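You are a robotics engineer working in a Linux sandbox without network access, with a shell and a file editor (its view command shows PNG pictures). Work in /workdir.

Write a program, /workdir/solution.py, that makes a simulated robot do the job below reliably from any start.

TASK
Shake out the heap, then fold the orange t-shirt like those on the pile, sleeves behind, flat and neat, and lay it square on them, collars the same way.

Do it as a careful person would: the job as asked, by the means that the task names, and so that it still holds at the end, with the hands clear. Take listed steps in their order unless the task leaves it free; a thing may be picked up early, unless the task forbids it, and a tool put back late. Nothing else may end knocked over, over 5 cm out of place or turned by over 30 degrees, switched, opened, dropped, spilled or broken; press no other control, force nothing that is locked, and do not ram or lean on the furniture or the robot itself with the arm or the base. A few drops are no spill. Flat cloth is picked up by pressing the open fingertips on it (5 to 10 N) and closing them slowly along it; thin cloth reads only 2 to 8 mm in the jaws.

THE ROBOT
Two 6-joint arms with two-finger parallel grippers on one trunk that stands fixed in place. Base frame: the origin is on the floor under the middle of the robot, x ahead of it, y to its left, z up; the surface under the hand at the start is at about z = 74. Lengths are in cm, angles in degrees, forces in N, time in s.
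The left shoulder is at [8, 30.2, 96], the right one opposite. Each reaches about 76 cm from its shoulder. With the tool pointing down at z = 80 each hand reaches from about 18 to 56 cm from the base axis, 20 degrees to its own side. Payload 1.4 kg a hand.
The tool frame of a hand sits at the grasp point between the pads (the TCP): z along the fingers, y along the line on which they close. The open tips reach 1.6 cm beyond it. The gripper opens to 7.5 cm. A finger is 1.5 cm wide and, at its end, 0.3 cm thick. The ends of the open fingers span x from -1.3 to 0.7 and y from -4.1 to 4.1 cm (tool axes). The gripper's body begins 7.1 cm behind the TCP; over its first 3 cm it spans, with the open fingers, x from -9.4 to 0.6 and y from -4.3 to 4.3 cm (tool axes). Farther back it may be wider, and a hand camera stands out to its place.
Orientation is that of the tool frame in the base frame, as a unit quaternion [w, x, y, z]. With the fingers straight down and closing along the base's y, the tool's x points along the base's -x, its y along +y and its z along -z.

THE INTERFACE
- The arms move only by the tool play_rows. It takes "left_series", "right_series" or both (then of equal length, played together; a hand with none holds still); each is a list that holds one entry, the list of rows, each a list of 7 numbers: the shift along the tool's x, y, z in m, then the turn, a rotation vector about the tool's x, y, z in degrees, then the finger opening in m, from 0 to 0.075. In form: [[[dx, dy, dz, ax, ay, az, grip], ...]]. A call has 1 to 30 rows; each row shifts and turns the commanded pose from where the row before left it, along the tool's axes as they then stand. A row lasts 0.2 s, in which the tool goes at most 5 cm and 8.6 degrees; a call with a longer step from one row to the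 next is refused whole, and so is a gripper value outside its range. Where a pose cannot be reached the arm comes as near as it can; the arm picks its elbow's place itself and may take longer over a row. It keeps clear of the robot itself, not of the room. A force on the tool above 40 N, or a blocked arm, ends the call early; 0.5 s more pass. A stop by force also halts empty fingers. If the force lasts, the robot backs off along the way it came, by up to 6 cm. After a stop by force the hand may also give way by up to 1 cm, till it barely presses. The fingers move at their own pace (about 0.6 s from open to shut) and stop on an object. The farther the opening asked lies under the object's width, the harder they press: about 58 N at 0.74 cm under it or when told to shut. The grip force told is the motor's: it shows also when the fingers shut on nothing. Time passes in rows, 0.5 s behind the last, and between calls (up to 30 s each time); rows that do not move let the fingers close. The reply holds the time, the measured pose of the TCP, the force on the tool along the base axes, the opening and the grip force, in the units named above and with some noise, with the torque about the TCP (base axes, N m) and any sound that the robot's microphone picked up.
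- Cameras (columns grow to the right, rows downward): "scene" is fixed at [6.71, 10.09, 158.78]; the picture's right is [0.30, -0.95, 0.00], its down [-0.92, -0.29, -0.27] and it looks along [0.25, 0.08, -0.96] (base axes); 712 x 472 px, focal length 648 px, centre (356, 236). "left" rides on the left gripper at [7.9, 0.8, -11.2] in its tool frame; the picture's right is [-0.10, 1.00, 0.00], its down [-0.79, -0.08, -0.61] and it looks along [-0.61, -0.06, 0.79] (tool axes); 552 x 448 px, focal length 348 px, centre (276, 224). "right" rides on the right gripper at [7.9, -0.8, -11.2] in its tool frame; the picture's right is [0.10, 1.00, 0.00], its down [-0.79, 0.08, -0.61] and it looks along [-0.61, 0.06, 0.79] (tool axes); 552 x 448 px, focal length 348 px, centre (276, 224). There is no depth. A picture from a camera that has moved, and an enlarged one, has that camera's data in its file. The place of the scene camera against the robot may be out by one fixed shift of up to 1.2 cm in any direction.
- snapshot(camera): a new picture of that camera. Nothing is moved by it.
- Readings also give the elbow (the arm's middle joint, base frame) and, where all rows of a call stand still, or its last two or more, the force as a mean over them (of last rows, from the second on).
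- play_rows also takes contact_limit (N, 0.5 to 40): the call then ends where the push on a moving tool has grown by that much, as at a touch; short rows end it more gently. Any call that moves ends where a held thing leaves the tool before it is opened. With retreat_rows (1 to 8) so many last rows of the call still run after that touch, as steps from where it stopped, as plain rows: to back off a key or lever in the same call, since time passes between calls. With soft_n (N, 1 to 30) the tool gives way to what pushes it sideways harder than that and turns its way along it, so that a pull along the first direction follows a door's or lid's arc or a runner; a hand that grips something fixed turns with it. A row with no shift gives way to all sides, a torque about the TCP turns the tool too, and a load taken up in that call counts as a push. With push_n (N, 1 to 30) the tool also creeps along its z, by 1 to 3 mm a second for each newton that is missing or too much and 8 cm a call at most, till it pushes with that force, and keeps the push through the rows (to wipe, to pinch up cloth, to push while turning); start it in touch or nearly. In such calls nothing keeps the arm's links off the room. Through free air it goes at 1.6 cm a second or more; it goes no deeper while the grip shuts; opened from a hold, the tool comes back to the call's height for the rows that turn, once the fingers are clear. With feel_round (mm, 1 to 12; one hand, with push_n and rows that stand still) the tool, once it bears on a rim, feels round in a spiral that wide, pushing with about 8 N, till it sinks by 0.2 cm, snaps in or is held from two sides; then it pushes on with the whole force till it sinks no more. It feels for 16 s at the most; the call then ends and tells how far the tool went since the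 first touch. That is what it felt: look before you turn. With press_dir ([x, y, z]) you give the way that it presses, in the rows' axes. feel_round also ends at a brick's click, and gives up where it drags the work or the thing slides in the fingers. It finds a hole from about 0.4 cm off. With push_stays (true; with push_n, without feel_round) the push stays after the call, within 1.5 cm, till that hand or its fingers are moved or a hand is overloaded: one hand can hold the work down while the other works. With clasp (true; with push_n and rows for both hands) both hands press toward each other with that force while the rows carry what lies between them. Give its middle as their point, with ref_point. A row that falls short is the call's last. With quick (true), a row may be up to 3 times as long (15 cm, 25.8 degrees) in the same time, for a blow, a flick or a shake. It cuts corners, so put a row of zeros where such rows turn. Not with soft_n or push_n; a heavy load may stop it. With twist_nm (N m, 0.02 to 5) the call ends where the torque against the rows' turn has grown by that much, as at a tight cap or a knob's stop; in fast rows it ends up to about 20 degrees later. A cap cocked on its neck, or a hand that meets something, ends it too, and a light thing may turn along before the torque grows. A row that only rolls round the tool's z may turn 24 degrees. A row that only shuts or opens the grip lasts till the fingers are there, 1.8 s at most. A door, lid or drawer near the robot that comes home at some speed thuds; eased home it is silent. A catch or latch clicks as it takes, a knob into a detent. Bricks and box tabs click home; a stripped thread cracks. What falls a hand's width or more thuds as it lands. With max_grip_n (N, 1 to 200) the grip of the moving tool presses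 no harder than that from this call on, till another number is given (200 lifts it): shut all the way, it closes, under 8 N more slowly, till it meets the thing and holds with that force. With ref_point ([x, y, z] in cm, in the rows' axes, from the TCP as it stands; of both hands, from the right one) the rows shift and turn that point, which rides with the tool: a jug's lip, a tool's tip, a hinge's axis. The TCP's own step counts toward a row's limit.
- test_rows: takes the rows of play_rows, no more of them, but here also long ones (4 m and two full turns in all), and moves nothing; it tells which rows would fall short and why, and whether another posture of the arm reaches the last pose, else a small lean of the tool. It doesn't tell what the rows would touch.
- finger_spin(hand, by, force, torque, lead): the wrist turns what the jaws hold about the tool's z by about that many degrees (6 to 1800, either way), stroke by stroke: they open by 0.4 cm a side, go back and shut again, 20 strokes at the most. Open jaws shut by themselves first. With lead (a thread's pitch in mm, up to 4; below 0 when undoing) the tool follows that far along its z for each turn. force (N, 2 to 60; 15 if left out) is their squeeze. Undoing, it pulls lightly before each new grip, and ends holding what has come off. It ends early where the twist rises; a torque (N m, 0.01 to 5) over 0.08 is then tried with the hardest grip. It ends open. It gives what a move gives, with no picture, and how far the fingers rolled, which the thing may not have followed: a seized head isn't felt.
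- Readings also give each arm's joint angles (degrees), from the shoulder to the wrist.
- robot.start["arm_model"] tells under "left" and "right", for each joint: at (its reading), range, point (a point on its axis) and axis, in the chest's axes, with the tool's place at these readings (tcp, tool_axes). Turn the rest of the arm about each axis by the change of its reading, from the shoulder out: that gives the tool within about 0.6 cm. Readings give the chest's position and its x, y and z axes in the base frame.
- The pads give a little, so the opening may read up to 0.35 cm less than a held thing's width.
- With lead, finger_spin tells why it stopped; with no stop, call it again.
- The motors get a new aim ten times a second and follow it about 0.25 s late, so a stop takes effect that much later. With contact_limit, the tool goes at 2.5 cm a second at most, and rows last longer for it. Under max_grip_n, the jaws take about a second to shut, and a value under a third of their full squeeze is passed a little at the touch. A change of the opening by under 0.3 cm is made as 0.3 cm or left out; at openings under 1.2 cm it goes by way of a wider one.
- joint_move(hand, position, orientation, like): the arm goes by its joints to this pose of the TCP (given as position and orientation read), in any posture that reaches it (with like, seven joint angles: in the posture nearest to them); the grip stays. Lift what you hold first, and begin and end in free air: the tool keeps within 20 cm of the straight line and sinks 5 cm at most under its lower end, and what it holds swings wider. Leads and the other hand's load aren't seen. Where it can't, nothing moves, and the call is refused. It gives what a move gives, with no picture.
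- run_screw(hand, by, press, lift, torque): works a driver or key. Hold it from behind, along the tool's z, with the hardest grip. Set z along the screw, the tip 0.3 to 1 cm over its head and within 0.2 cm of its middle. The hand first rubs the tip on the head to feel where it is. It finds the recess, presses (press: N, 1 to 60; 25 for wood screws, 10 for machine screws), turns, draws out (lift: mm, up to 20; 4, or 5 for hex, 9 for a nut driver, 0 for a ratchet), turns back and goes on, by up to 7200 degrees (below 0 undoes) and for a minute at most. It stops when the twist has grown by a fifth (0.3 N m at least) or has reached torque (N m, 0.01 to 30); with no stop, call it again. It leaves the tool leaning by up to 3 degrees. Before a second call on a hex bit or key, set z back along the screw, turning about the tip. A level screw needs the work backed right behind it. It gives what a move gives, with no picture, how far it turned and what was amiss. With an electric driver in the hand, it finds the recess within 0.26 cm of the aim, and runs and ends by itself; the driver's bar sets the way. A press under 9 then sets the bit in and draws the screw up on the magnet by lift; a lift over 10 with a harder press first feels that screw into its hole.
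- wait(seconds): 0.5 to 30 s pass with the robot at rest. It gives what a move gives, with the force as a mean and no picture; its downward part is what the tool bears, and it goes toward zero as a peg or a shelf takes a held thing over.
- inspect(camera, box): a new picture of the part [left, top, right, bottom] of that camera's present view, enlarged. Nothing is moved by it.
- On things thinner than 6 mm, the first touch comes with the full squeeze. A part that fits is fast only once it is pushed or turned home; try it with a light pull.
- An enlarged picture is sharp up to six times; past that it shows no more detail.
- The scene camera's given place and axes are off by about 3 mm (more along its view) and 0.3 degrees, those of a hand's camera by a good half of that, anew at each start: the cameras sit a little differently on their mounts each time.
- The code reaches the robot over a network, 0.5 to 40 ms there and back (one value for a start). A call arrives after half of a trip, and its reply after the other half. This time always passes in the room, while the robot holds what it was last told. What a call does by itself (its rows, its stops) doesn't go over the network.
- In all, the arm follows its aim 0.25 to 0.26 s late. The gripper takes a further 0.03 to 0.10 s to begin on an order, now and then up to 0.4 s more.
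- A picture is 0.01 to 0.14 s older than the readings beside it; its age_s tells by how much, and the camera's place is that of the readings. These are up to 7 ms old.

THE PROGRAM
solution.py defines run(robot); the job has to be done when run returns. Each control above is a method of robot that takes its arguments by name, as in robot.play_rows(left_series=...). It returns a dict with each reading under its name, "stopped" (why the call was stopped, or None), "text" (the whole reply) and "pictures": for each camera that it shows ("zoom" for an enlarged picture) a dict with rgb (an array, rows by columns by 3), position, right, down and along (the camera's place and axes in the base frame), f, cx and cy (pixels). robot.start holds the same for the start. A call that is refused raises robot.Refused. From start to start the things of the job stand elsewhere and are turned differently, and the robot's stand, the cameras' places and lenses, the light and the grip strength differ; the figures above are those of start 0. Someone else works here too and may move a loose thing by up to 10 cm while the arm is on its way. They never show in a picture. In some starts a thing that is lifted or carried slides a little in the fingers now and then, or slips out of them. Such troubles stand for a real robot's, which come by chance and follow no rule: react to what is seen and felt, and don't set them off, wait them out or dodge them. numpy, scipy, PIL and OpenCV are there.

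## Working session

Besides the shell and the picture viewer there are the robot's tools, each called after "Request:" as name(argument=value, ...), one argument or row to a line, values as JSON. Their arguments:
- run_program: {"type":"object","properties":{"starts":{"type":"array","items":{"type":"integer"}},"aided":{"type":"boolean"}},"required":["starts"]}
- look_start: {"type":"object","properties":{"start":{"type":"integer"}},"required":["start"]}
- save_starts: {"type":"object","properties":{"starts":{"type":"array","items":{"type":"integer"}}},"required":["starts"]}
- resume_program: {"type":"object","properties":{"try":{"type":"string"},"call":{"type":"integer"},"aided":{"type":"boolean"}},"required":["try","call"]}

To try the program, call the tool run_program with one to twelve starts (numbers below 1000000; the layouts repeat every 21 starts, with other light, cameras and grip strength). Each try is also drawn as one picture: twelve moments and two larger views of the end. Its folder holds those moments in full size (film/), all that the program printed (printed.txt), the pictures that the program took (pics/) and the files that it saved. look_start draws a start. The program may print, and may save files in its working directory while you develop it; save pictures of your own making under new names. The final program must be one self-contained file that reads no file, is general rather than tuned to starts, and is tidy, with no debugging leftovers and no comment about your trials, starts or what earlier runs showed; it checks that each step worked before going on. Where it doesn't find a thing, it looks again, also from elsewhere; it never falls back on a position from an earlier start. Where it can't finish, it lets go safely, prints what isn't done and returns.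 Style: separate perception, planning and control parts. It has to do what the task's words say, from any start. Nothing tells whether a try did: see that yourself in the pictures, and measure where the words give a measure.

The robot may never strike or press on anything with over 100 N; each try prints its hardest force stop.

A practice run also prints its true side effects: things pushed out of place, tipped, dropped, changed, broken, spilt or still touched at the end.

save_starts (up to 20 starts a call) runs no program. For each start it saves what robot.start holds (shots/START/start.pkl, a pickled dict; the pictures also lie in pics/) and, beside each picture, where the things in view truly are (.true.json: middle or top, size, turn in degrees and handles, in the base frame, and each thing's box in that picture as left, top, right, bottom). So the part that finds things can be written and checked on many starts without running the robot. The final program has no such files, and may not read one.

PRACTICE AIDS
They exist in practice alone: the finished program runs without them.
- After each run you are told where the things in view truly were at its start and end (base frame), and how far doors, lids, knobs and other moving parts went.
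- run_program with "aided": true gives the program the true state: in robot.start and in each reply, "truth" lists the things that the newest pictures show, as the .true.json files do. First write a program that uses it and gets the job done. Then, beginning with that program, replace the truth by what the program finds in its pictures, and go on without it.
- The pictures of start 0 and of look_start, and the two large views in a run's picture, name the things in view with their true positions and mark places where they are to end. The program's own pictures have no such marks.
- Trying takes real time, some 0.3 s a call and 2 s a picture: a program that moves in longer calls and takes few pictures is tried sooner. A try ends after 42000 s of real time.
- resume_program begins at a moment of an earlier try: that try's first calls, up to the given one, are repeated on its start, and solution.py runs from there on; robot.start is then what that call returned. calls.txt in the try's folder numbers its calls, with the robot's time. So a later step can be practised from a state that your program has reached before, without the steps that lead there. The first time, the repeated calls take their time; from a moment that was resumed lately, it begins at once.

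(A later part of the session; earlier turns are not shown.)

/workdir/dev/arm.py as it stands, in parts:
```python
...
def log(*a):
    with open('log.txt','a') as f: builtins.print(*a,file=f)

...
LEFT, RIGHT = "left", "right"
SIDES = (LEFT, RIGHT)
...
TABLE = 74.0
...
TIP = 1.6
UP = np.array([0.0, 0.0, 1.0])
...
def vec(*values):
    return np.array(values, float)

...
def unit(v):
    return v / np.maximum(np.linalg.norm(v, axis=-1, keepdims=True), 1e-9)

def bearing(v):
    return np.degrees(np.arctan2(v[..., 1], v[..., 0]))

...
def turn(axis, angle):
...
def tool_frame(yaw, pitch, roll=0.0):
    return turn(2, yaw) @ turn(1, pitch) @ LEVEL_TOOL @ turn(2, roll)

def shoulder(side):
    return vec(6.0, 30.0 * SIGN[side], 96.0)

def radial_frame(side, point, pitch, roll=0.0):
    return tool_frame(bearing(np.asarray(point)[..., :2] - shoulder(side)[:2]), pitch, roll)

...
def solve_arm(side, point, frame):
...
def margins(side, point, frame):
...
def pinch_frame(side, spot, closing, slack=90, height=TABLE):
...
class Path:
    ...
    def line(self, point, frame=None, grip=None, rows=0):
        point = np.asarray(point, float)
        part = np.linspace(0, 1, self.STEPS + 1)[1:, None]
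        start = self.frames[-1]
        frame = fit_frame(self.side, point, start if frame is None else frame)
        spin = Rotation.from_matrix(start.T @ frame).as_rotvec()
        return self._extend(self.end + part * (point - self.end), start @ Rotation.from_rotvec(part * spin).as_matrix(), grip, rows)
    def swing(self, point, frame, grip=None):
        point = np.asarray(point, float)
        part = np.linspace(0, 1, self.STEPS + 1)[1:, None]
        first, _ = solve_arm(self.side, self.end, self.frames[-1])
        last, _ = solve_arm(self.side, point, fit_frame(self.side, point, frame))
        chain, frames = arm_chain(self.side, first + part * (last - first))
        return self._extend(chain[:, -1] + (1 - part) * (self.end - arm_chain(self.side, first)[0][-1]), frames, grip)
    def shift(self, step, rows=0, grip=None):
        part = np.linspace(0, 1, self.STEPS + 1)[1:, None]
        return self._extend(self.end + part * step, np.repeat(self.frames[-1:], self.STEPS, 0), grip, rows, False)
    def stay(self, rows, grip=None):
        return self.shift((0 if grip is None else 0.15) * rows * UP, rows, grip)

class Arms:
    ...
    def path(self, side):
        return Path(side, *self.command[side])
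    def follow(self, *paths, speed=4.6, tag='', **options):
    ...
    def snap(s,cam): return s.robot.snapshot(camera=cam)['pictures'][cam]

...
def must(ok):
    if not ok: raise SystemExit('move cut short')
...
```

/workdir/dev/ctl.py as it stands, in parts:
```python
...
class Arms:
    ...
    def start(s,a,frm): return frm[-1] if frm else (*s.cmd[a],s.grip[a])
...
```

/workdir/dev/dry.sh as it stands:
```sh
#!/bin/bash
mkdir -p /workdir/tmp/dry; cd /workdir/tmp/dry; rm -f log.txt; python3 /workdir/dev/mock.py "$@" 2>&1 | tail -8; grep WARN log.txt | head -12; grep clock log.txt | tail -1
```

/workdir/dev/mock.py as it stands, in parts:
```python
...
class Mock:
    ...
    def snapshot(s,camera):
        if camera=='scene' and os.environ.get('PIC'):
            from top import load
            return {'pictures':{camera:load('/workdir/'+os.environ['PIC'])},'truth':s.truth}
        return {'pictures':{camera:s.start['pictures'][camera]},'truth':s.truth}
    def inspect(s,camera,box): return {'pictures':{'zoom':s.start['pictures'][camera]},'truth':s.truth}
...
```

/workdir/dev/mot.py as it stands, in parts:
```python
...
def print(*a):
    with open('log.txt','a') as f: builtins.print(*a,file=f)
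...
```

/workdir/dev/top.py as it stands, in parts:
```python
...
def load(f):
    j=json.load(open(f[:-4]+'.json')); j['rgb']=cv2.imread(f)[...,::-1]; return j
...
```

View /workdir/tmp/m.png

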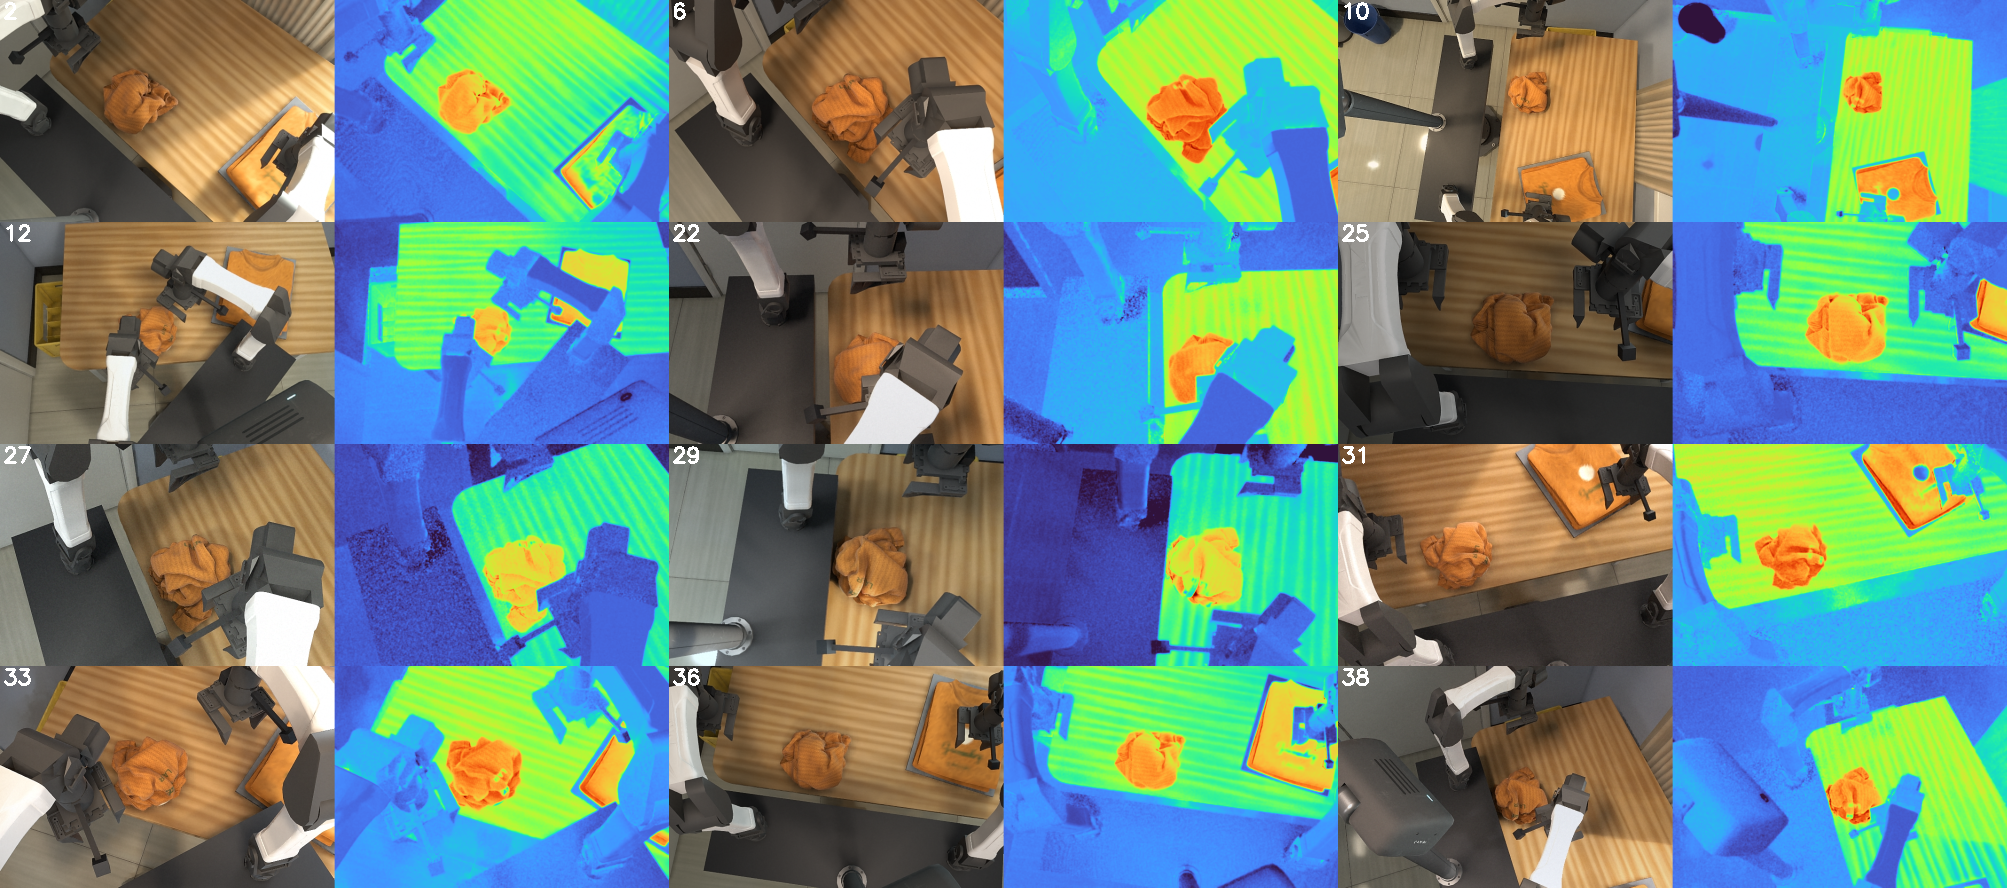

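```bash
cd /workdir && python3 - <<'EOF'
import pickle,json,numpy as np,cv2
ims=[]
def hist(a,b,ra,rb,t):
    H,_,_=np.histogram2d(b.ravel(),a.ravel(),(150,150),(rb,ra)); H=np.log1p(H[::-1]); im=cv2.applyColorMap((H/H.max()*255).astype('u1'),cv2.COLORMAP_INFERNO); im=cv2.resize(im,(320,320),interpolation=0); cv2.putText(im,t,(3,14),0,.5,(255,255,255)); return im
br=[]
for i in range(40):
    p=pickle.load(open(f'shots/{i}/start.pkl','rb'))['pictures']
    br.append([round(float(((q['rgb'][...,0]>245)&(q['rgb'][...,2]<190)).mean()),2) for q in p.values()])
print([(i,b) for i,b in enumerate(br) if max(b)>.02])
for i in (2,29,12,27):
    s=pickle.load(open(f'shots/{i}/start.pkl','rb')); row=[]
    for cam in ('scene','right'):
        p=s['pictures'][cam]
        im=cv2.GaussianBlur(p['rgb'].astype('f4'),(0,0),1)+2
        r=np.log(im[...,0]/im[...,1]); g=np.log(im[...,1]/im[...,2])
        row+=[cv2.resize(p['rgb'][...,::-1],(320,320)),hist(r,g,(-.2,.8),(-.2,1.2),f'{i} {cam} rg vs gb'),hist(r,im[...,1],(-.2,.8),(0,255),'rg vs G')]
    ims.append(np.hstack(row))
cv2.imwrite('tmp/m.png',np.vstack(ims))
EOF
```

```text
[(0, [0.01, 0.05, 0.04]), (1, [0.04, 0.08, 0.0]), (2, [0.07, 0.45, 0.02]), (4, [0.0, 0.0, 0.3]), (5, [0.05, 0.18, 0.03]), (7, [0.01, 0.01, 0.05]), (8, [0.0, 0.13, 0.12]), (9, [0.0, 0.15, 0.12]), (10, [0.0, 0.11, 0.0]), (12, [0.0, 0.0, 0.11]), (13, [0.0, 0.01, 0.03]), (15, [0.03, 0.05, 0.01]), (16, [0.13, 0.23, 0.04]), (18, [0.04, 0.04, 0.0]), (19, [0.03, 0.07, 0.0]), (21, [0.0, 0.32, 0.04]), (24, [0.03, 0.2, 0.05]), (25, [0.0, 0.08, 0.01]), (26, [0.08, 0.44, 0.0]), (27, [0.0, 0.03, 0.01]), (28, [0.06, 0.0, 0.01]), (29, [0.0, 0.02, 0.06]), (31, [0.02, 0.01, 0.04]), (32, [0.01, 0.03, 0.01]), (34, [0.0, 0.03, 0.0]), (35, [0.0, 0.18, 0.0]), (37, [0.0, 0.04, 0.05]),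 (38, [0.0, 0.04, 0.16]), (39, [0.0, 0.03, 0.01])]
```

View /workdir/tmp/m.png

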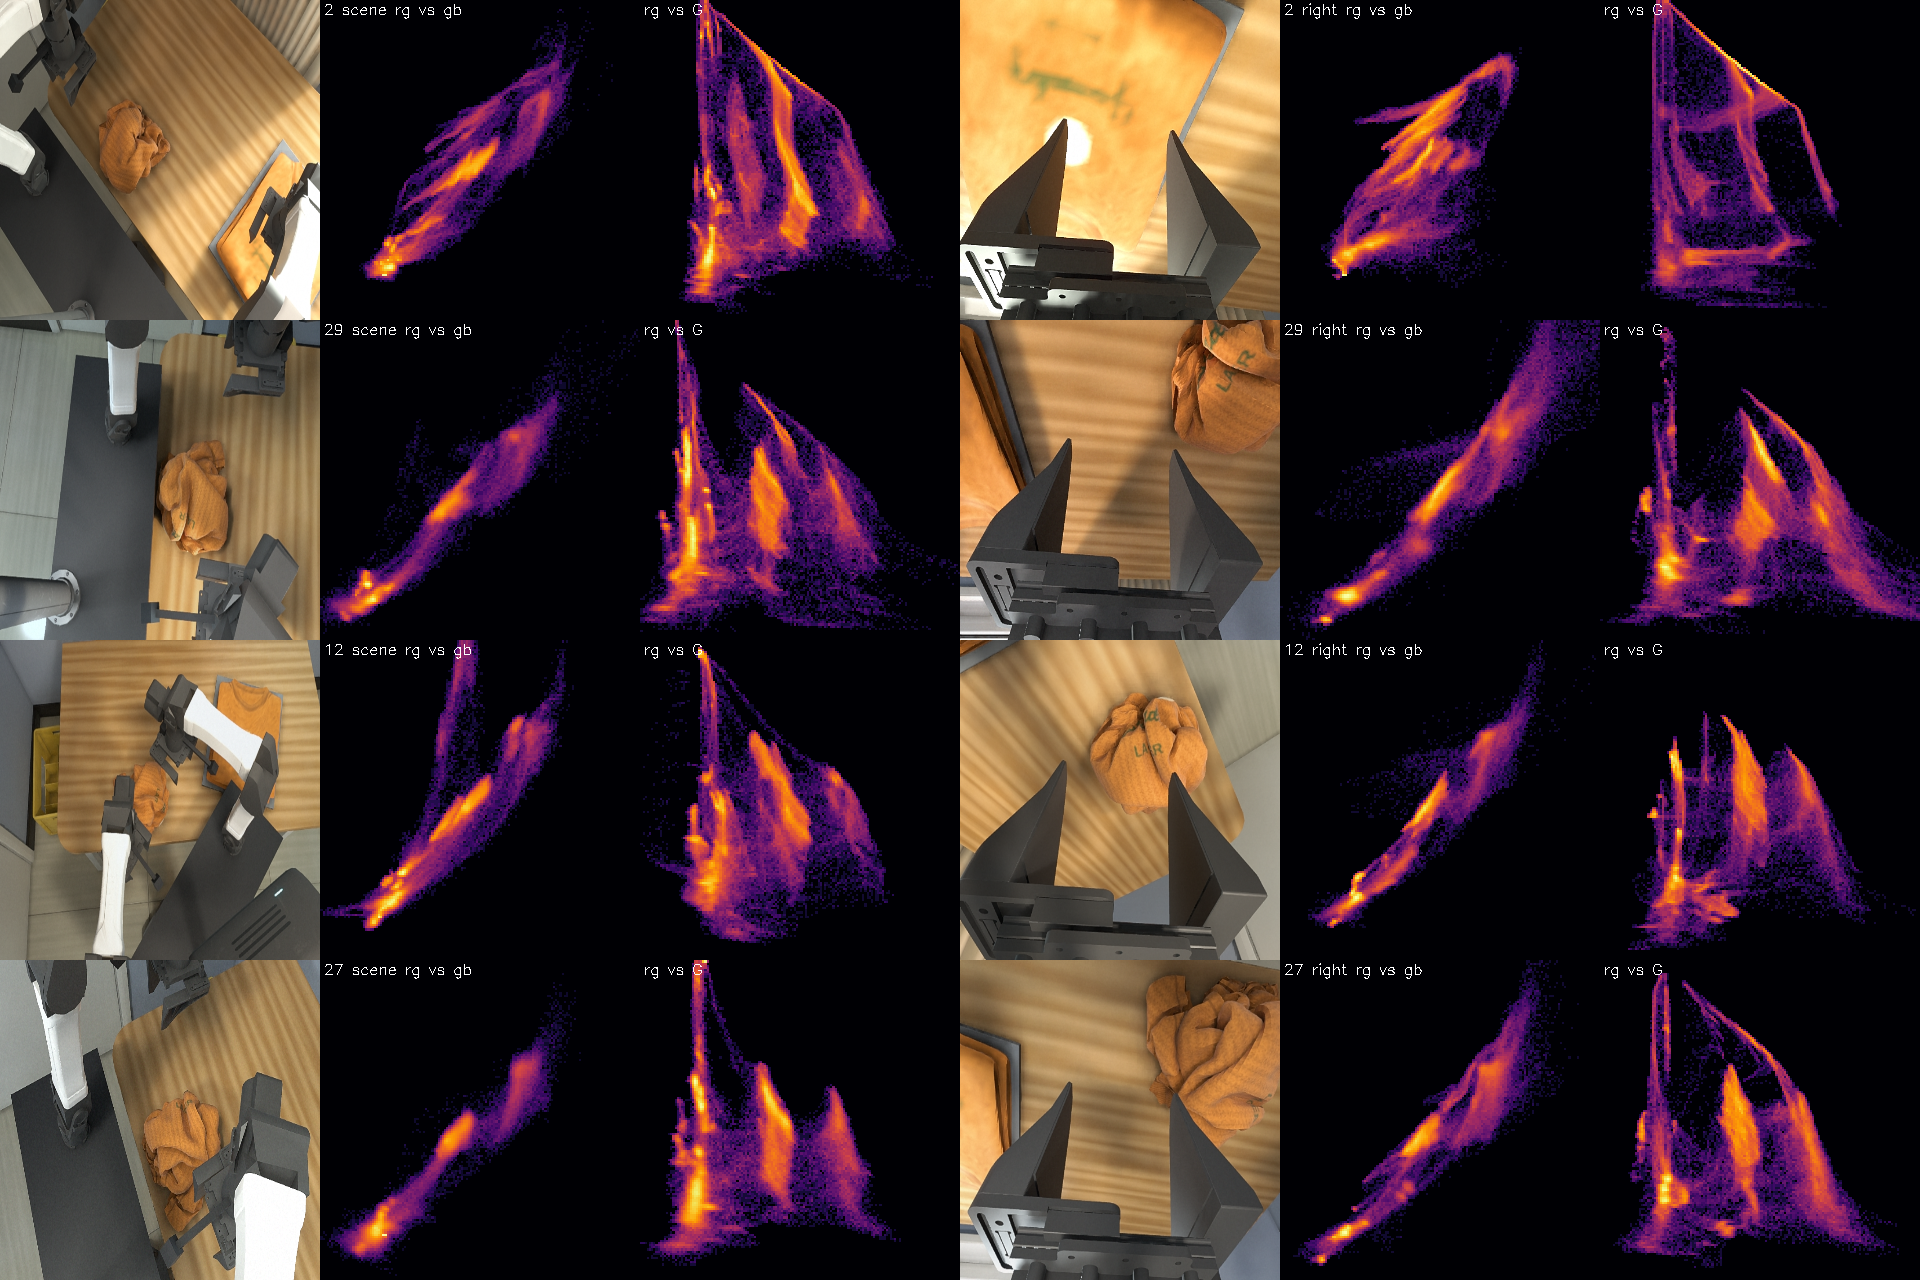

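```bash
cd /workdir && python3 - <<'EOF'
import pickle,json,numpy as np,cv2
ims=[]
def hist(a,b,ra,rb,t):
    H,_,_=np.histogram2d(b.ravel(),a.ravel(),(128,128),(rb,ra)); H=np.log1p(H[::-1]); im=cv2.applyColorMap((H/H.max()*255).astype('u1'),cv2.COLORMAP_INFERNO); im=cv2.resize(im,(300,300),interpolation=0); cv2.putText(im,t,(3,14),0,.5,(255,255,255)); return im
L=[]
for i in range(40):
    for cam,q in pickle.load(open(f'shots/{i}/start.pkl','rb'))['pictures'].items():
        L.append((float(((q['rgb'][...,0]>250)&(q['rgb'][...,2]<200)).mean()),i,cam))
L.sort(reverse=True); print([(round(a,2),b,c) for a,b,c in L[:14]])
sel=[L[0],L[1],L[2],L[3]]+[l for l in L if l[2]=='scene'][:2]
for _,i,cam in sel:
    p=pickle.load(open(f'shots/{i}/start.pkl','rb'))['pictures'][cam]
    im=cv2.GaussianBlur(p['rgb'].astype('f4'),(0,0),1)+2
    g=np.log(im[...,1]/im[...,2])
    ims.append(np.hstack([cv2.resize(p['rgb'][...,::-1],(360,300)),hist(im[...,1],im[...,0],(0,258),(0,258),f'{i} {cam} R over G'),hist(im[...,1],im[...,2],(0,258),(0,258),'B over G')]))
cv2.imwrite('tmp/m.png',np.vstack([np.hstack(ims[k:k+2]) for k in (0,2,4)]))
EOF
```

```text
[(0.43, 2, 'right'), (0.42, 26, 'right'), (0.28, 4, 'left'), (0.28, 21, 'right'), (0.14, 38, 'left'), (0.13, 16, 'right'), (0.13, 5, 'right'), (0.13, 35, 'right'), (0.12, 16, 'scene'), (0.11, 8, 'left'), (0.1, 12, 'left'), (0.1, 9, 'right'), (0.08, 9, 'left'), (0.08, 10, 'right')]
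```

View /workdir/tmp/m.png

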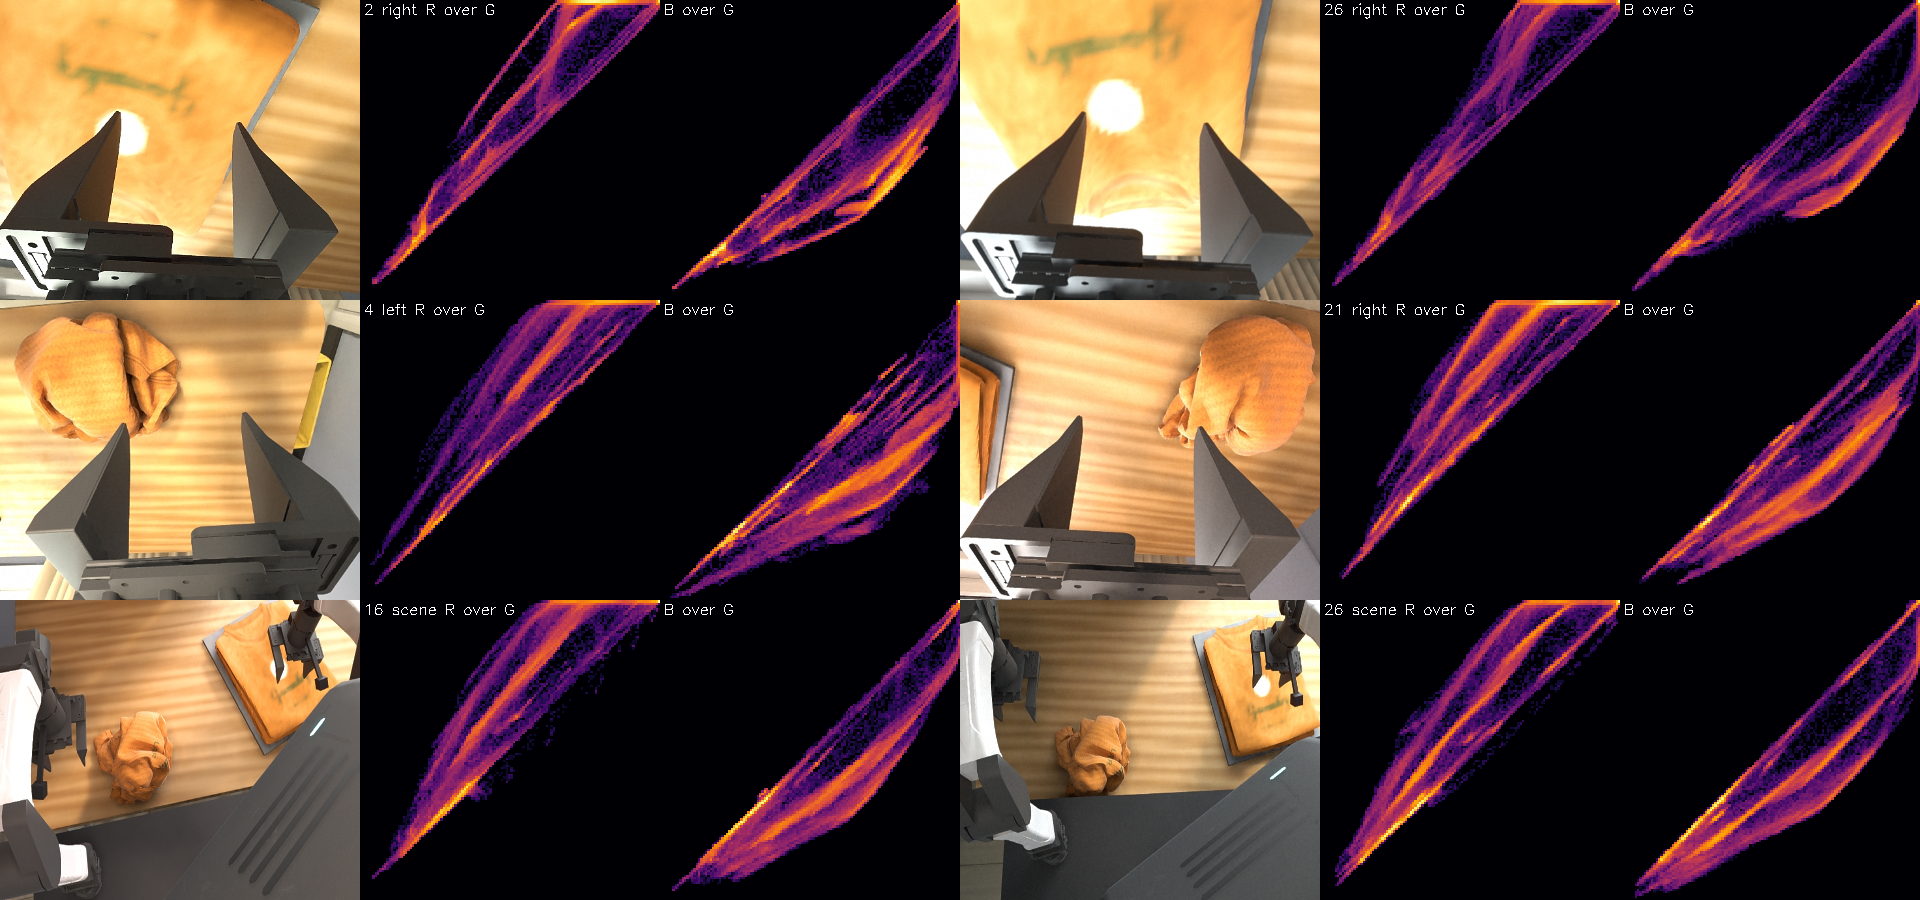

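```bash
cd /workdir && cat dev/top.py; python3 - <<'EOF'
import sys,glob,numpy as np,cv2,json
sys.path.insert(0,'dev')
from top import load
np.set_printoptions(precision=2,suppress=True)
for d in sorted(glob.glob('runs/007_start*'))[:8]:
    z=load(d+'/pics/001_zoom.png'); s=load(d+'/pics/000_scene.png')
    k=z['f']/s['f']; h,w=z['rgb'].shape[:2]
    u0=s['cx']-z['cx']/k; v0=s['cy']-z['cy']/k
    crop=s['rgb'][max(0,int(v0)):int(v0+h/k),max(0,int(u0)):int(u0+w/k)]
    print(d,z['rgb'].shape,round(k,2),z['rgb'].mean((0,1)),crop.mean((0,1)),s['rgb'].mean((0,1)))
for f in sorted(glob.glob('runs/029_start13/pics/*.png'))+sorted(glob.glob('runs/010_start13/pics/*.png')):
    p=load(f)['rgb'].astype(float); lin=(p/255)**2.2
    print(f[-14:],p.mean((0,1)),np.median(p.mean(2)).round(),lin.mean().round(3))
print(json.load(open('runs/007_start1/pics/001_zoom.json')))
EOF
```

```text
import sys,json,numpy as np,cv2
sys.path.insert(0,'/workdir/tmp')
from rect import topview,grid
def load(f):
    j=json.load(open(f[:-4]+'.json')); j['rgb']=cv2.imread(f)[...,::-1]; return j
if __name__=='__main__':
    z=float(sys.argv[1]); kw=dict(x0=12,x1=96,y0=-50,y1=60,s=7); ims=[]
    for f in sys.argv[2:]:
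        im=grid(topview(load(f),z,**kw),**kw); cv2.putText(im,f[-14:],(60,20),0,.6,(255,255,255),1); ims.append(im)
    if len(ims)%2 and len(ims)>1: ims.append(ims[0]*0)
    M=ims[0] if len(ims)==1 else np.vstack([np.hstack(ims[k:k+2]) for k in range(0,len(ims),2)])
    cv2.imwrite('/workdir/tmp/m.png',M[...,::-1])
runs/007_start1 (472, 712, 3) 2.37 [177.13 127.09  79.4 ] [167.73 119.21  73.99] [132.54 110.33  88.75]
runs/007_start10 (472, 712, 3) 4.37 [167.99 114.3   61.56] [183.78 126.38  68.69] [150.83 123.47  88.41]
runs/007_start13 (472, 712, 3) 2.35 [149.22 105.48  64.93] [136.79  95.82  58.68] [118.98 102.05  85.88]
runs/007_start14 (472, 712, 3) 3.71 [126.7   95.93  61.8 ] [113.85  85.6   54.98] [111.84 100.96  83.14]
runs/007_start16 (472, 712, 3) 2.7 [188.03 132.31  81.9 ] [189.05 132.81  82.17] [146.86 118.25  91.05]
runs/007_start2 (472, 712, 3) 2.8 [153.88 110.98  66.72] [128.04  91.2   54.25] [134.31 111.62  82.05]
runs/007_start3 (472, 712, 3) 3.19 [153.77 110.55  67.54] [147.87 105.87  64.51] [134.35 110.92  82.74]
runs/007_start5 (472, 712, 3) 2.73 [174.19 122.17  71.89] [164.51 114.42  66.95] [150.9  120.86  88.41]
/036_scene.png [135.02  99.63  66.3 ] 102.0 0.17
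/041_scene.png [133.61 104.16  75.98] 105.0 0.184
/046_scene.png [133.17 100.15  68.39] 102.0 0.169
s/047_left.png [118.19 107.59  96.69] 119.0 0.189
/048_right.png [141.3  113.07  85.28] 124.0 0.222
/049_scene.png [133.16 100.14  68.38] 102.0 0.169
s/053_left.png [120.06  87.2   56.95] 86.0 0.146
/054_right.png [134.25  97.7   67.63] 110.0 0.175
/057_scene.png [120.45  96.62  75.05] 88.0 0.163
s/058_left.png [122.71 102.55  83.28] 111.0 0.194
/059_right.png [138.28 111.28  84.37] 119.0 0.197
/061_scene.png [128.5  103.03  78.19] 100.0 0.188
/065_scene.png [132.34 101.01  69.79] 102.0 0.169
s/066_left.png [124.52 114.16 102.63] 126.0 0.213
/067_right.png [125.08  97.89  71.78] 107.0 0.165
/031_scene.png [136.28 100.92  67.38] 107.0 0.174
s/033_left.png [134.24 106.92  80.81] 118.0 0.201
s/035_left.png [119.65  98.23  77.41] 110.0 0.167
s/037_left.png [121.27  92.69  66.36] 101.0 0.153
/038_scene.png [134.58 104.52  76.65] 105.0 0.198
s/040_left.png [133.44  97.81  65.44] 108.0 0.181
/041_scene.png [118.67  96.03  74.67] 88.0 0.174
s/043_left.png [122.73  94.13  66.73] 107.0 0.163
s/046_left.png [102.43  94.64  89.05] 105.0 0.14
s/048_left.png [93.51 90.32 89.03] 101.0 0.13
/050_right.png [138.26 110.38  83.65] 121.0 0.207
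/053_right.png [121.85  96.45  73.67] 108.0 0.161
/055_right.png [134.2  111.47  88.16] 125.0 0.205
/057_right.png [128.32  99.52  70.11] 109.0 0.166
/058_scene.png [135.18 100.04  66.83] 106.0 0.171
/060_right.png [126.48 111.46  94.18] 123.0 0.203
/063_right.png [137.32 111.93  87.02] 124.0 0.218
{'position': [1.56, 14.17, 157.67], 'right': [0.0648, -0.9979, 0.0], 'down': [-0.9308, -0.0605, -0.3605], 'along': [0.3598, 0.0234, -0.9327], 'f': 1538.9, 'cx': 360.7, 'cy': 243.1, 'age_s': 0.114}
```

```bash
cd /workdir
cat > tmp/view.py <<'EOF'
import sys; sys.path.insert(0,'/workdir/dev')
from arm import *
import cv2,pickle
CAM={LEFT:(vec(7.9,.8,-11.2),np.array([[-.1,1,0],[-.79,-.08,-.61],[-.61,-.06,.79]])),RIGHT:(vec(7.9,-.8,-11.2),np.array([[.1,1,0],[-.79,.08,-.61],[-.61,.06,.79]]))}
def gmask(side):
    st=[]
    for i in range(40):
        im=pickle.load(open(f'/workdir/shots/{i}/start.pkl','rb'))['pictures'][side]; print(i,im['rgb'].shape,round(im['f']),im['cx'],im['cy'],end='; ') if i<8 else 0
        a=im['rgb'].astype('f4')+2; st.append(cv2.resize(np.log(a[...,0]/a[...,2]),(552,448)))
    return np.percentile(st,85,axis=0)
M={a:gmask(a) for a in SIDES}
cv2.imwrite('/workdir/tmp/m.png',np.hstack([np.clip(M[a]*200,0,255) for a in SIDES]).astype('u1'))
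print()
for side,t in ((RIGHT,(46,-32)),(RIGHT,(55,-26)),(RIGHT,(20,-63)),(RIGHT,(40,-10)),(LEFT,(45,15)),(LEFT,(70,15)),(RIGHT,(70,10)),(LEFT,(40,-10))):
    for roll in (0,90,-90):
        x,y,z,p=[g.ravel() for g in np.meshgrid(np.arange(20,70,3.),np.arange(-30,31,5.),np.arange(100,145,3.),[0])]
        P=np.stack([x,t[1]+y,z],-1); best=None
        d=unit(vec(*t,74)-P); h=bearing(P[:,:2]-shoulder(side)[:2])
        yaw=h+roll; f=np.stack([np.cos(np.radians(yaw)),np.sin(np.radians(yaw)),0*yaw],-1)
        ex=-unit(f-(f*d).sum(-1,keepdims=True)*d); F=np.stack([ex,np.cross(d,ex),d],-1)@turn(1,20)
        T=P-F@CAM[side][0]; ok=margins(side,T,F).min(-1)>1
        tilt=np.degrees(np.arccos(-d[:,2])); sc=np.where(ok,P[:,2]-.6*tilt,-1); k=sc.argmax()
        print(side,t,roll,'cam',P[k],'tilt',tilt[k].round(),'tcp',T[k].round(),'q',solve_arm(side,T[k],F[k])[0].round())
EOF
python3 tmp/view.py
```

```text
0 (448, 552, 3) 348 276.0 224.0; 1 (448, 552, 3) 348 276.0 224.0; 2 (448, 552, 3) 348 276.0 224.0; 3 (448, 552, 3) 348 276.0 224.0; 4 (448, 552, 3) 348 276.0 224.0; 5 (448, 552, 3) 348 276.0 224.0; 6 (448, 552, 3) 348 276.0 224.0; 7 (448, 552, 3) 348 276.0 224.0; 0 (448, 552, 3) 348 276.0 224.0; 1 (448, 552, 3) 348 276.0 224.0; 2 (448, 552, 3) 348 276.0 224.0; 3 (448, 552, 3) 348 276.0 224.0; 4 (448, 552, 3) 348 276.0 224.0; 5 (448, 552, 3) 348 276.0 224.0; 6 (448, 552, 3) 348 276.0 224.0; 7 (448, 552, 3) 348 276.0 224.0; 
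right (46, -32) 0 cam [ 29. -32. 112.] tilt 24.0 tcp [ 38. -32. 101.] q [-4. 17. 77. 82. 88.  1.]
right (46, -32) 90 cam [ 35. -32. 118.] tilt 14.0 tcp [ 38. -28. 105.] q [ 22.   8.  86.  82. 113. -63.]
right (46, -32) -90 cam [ 35. -32. 118.] tilt 14.0 tcp [ 39. -36. 105.] q [-28.  11.  82.  82.  65.  64.]
right (55, -26) 0 cam [ 26. -26. 115.] tilt 35.0 tcp [ 36. -24. 106.] q [15.  7. 78. 81. 99.  2.]
right (55, -26) 90 cam [ 38. -26. 121.] tilt 20.0 tcp [ 41. -23. 108.] q [ 30.  15.  73.  83. 118. -65.]
right (55, -26) -90 cam [ 41. -26. 118.] tilt 18.0 tcp [ 46. -29. 106.] q [-14.  23.  66.  81.  67.  69.]
right (20, -63) 0 cam [ 20. -53. 106.] tilt 17.0 tcp [ 23. -59.  94.] q [-57.  30.  77.  79.  99.   3.]
right (20, -63) 90 cam [ 20. -58. 115.] tilt 7.0 tcp [ 23. -57. 102.] q [-40.  15.  87.  83. 114. -64.]
right (20, -63) -90 cam [ 20. -63. 109.] tilt 0.0 tcp [ 17. -65.  96.] q [-87.  29.  79.  79.  71.  69.]
right (40, -10) 0 cam [ 26. -20. 112.] tilt 24.0 tcp [ 33. -15. 101.] q [27. 15. 79. 82. 86.  1.]
right (40, -10) 90 cam [ 35. -15. 115.] tilt 10.0 tcp [ 34. -11. 102.] q [ 50.  15.  83.  80. 109. -66.]
right (40, -10) -90 cam [ 35. -15. 115.] tilt 10.0 tcp [ 39. -16. 102.] q [ 5. 20. 80. 81. 65. 66.]
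left (45, 15) 0 cam [ 29.  25. 112.] tilt 26.0 tcp [ 37.  21. 102.] q [12. 18. 76. 82. 80.  0.]
left (45, 15) 90 cam [ 35.  20. 118.] tilt 14.0 tcp [ 40.  22. 105.] q [-4. 15. 79. 83. 64. 65.]
left (45, 15) -90 cam [ 35.  20. 118.] tilt 14.0 tcp [ 36.  15. 105.] q [ 43.  11.  83.  81. 112. -64.]
left (70, 15) 0 cam [ 26.  25. 118.] tilt 46.0 tcp [ 37.  21. 111.] q [16.  5. 69. 80. 92.  1.]
left (70, 15) 90 cam [ 32.  20. 127.] tilt 36.0 tcp [ 41.  22. 117.] q [-5.  8. 62. 83. 64. 66.]
left (70, 15) -90 cam [ 35.  25. 127.] tilt 34.0 tcp [ 41.  20. 116.] q [ 35.   8.  65.  81. 119. -66.]
right (70, 10) 0 cam [ 26. -15. 118.] tilt 49.0 tcp [ 36.  -8. 112.] q [41. 14. 58. 80. 99. -0.]
right (70, 10) 90 cam [ 29. -15. 130.] tilt 41.0 tcp [ 34.  -8. 119.] q [ 60.   7.  62.  83. 127. -65.]
right (70, 10) -90 cam [ 32. -10. 127.] tilt 39.0 tcp [ 42.  -9. 118.] q [15. 18. 51. 80. 63. 70.]
left (40, -10) 0 cam [ 23.  15. 115.] tilt 36.0 tcp [ 29.   6. 107.] q [40. 12. 71. 82. 80.  1.]
left (40, -10) 90 cam [ 26.   5. 121.] tilt 24.0 tcp [ 33.   3. 109.] q [29. 16. 69. 81. 64. 67.]
left (40, -10) -90 cam [ 29.   5. 121.] tilt 22.0 tcp [ 29.  -1. 109.] q [ 70.  17.  68.  82. 114. -67.]
```

View /workdir/tmp/m.png

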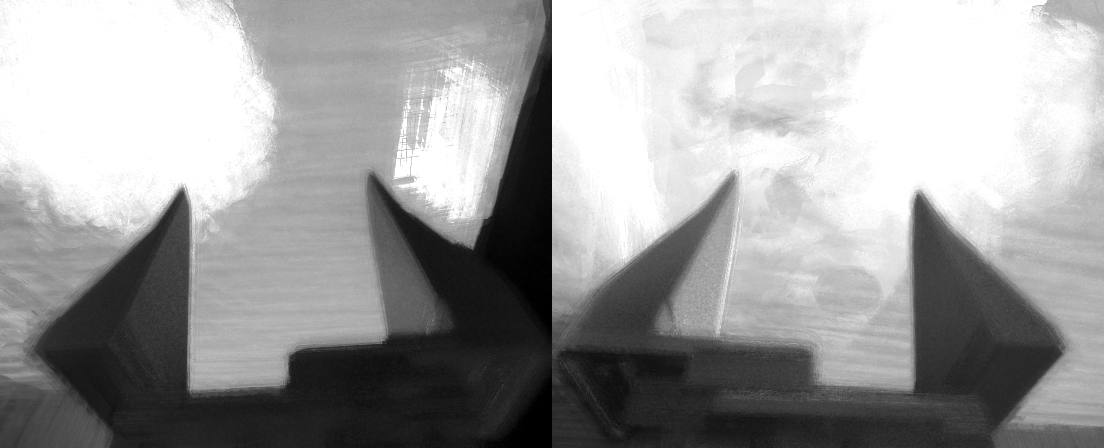

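```bash
cd /workdir && cat > dev/e10.py <<'EOF'
import sys; sys.path.insert(0,'/workdir/dev')
from arm import *
import arm
L,R=LEFT,RIGHT
DATA=[]
def run(robot):
    try: go(robot)
    except SystemExit as e: log('ABORT',e)
    pickle.dump(DATA,open('data.pkl','wb'))
def go(robot):
    b=Arms(robot)
    def rec(tag): DATA.append((tag,dict(b.command),{k:v for k,v in b.state.items() if k not in('pictures',)}))
    def to(ts,g,tag): must(b.follow(*[b.path(a).swing(vec(*p),radial_frame(a,vec(*p),pt) if yaw is None else tool_frame(yaw,pt),g) for a,(p,pt,yaw) in ts.items()],tag=tag)); rec(tag)
    def tiles(a):
        for box in ([0,0,276,224],[276,0,552,224]): robot.inspect(camera=a,box=box)
    to({L:((28,44,102),88,0),R:((28,-20,102),88,0)},0.0,'home')
    r=robot.snapshot(camera='scene'); DATA.append(('truth',None,r.get('truth'))); b.snap(L); r=robot.snapshot(camera=R); DATA.append(('truth',None,r.get('truth'))); tiles(R)
    to({L:((37,21,111),64,None),R:((30,-38,102),88,0)},0.0,'far'); b.snap(L); r=robot.snapshot(camera=R); DATA.append(('truth',None,r.get('truth'))); b.snap('scene')
    if robot.start['pictures']['scene']['position'][2]>185: return
    for k,ts in enumerate(({L:(34,44,90),R:(34,-3,0)},{L:(50,40,0),R:(52,1,90)},{L:(58,24,90),R:(44,-3,90)})):
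        fr={a:pinch_frame(a,p[:2],p[2]) for a,p in ts.items()}; tip={a:vec(p[0],p[1],TABLE)-fr[a][:,2]*TIP for a,p in ts.items()}
        must(b.follow(*[b.path(a).swing(tip[a]+20*UP,fr[a],.04).line(tip[a]+2.5*UP,fr[a]) for a in ts],tag='hover')); rec(f'hover{k}')
        for d in (2.5,1.5,1.5):
            must(b.follow(*[b.path(a).shift(-d*UP,3).stay(2) for a in ts],tag='press')); rec(f'press{k}')
        must(b.follow(*[b.path(a).line(tip[a]+20*UP) for a in ts],tag='up')); rec(f'up{k}')
    to({L:((28,44,102),88,0),R:((28,-20,102),88,0)},0.075,'home'); b.snap(L); b.snap(R)
EOF
cp dev/e10.py solution.py; for s in 2 12; do bash dev/dry.sh $s; done; python3 - <<'EOF'
import json
for i in (2,26,16,4,21,10,7,11,18,29,31):
    t=json.load(open(f'/workdir/shots/{i}/pics/000_scene.true.json'))['things'][0]; print(i,t['corners'])
EOF
```

```text
[home] real 0 clock 34.8 | l [ 28.  44. 102.] e[0. 0. 0.] 0d F[0.6, 0.3, -0.1] gap 7.5 | r [ 28. -20. 102.] e[0. 0. 0.] 0d F[-0.4, 0.0, -0.1] gap 7.5
[far] real 0 clock 4.6 | l [ 37.  21. 111.] e[0. 0. 0.] 0d F[-1.3, 0.3, 0.0] gap 0.6 | r [ 30. -38. 102.] e[0. 0. 0.] 0d F[-0.8, 0.2, -0.3] gap 0.6
2 [[41.9, 6.2, 75.5], [40.4, 25.9, 74.5], [27.8, 28.1, 75.0], [23.7, 7.8, 80.8]]
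26 [[21.1, 12.1, 80.0], [37.6, 14.1, 74.8], [35.2, 33.5, 74.9], [17.3, 27.5, 74.9]]
16 [[26.1, 7.1, 80.0], [42.6, 9.1, 74.8], [40.2, 28.5, 74.9], [22.3, 22.5, 74.9]]
4 [[41.9, 6.2, 75.5], [40.4, 25.9, 74.5], [27.8, 28.1, 75.0], [23.7, 7.8, 80.8]]
21 [[41.9, 6.2, 75.5], [40.4, 25.8, 74.5], [27.8, 28.1, 75.0], [23.7, 7.7, 80.8]]
10 [[31.1, 12.1, 80.0], [47.6, 14.1, 74.8], [45.2, 33.5, 74.9], [27.3, 27.5, 74.9]]
7 [[21.1, 12.1, 80.0], [37.6, 14.1, 74.8], [35.2, 33.4, 74.9], [17.3, 27.5, 74.9]]
11 [[41.9, 6.2, 75.5], [40.4, 25.8, 74.5], [27.8, 28.1, 75.0], [23.7, 7.7, 80.8]]
18 [[21.1, 7.1, 80.0], [37.6, 9.1, 74.8], [35.2, 28.4, 74.9], [17.3, 22.5, 74.9]]
29 [[21.1, 12.1, 80.0], [37.6, 14.1, 74.8], [35.2, 33.4, 74.9], [17.3, 27.5, 74.9]]
31 [[31.1, 12.1, 80.0], [47.6, 14.1, 74.8], [45.2, 33.5, 74.9], [27.3, 27.5, 74.9]]
```

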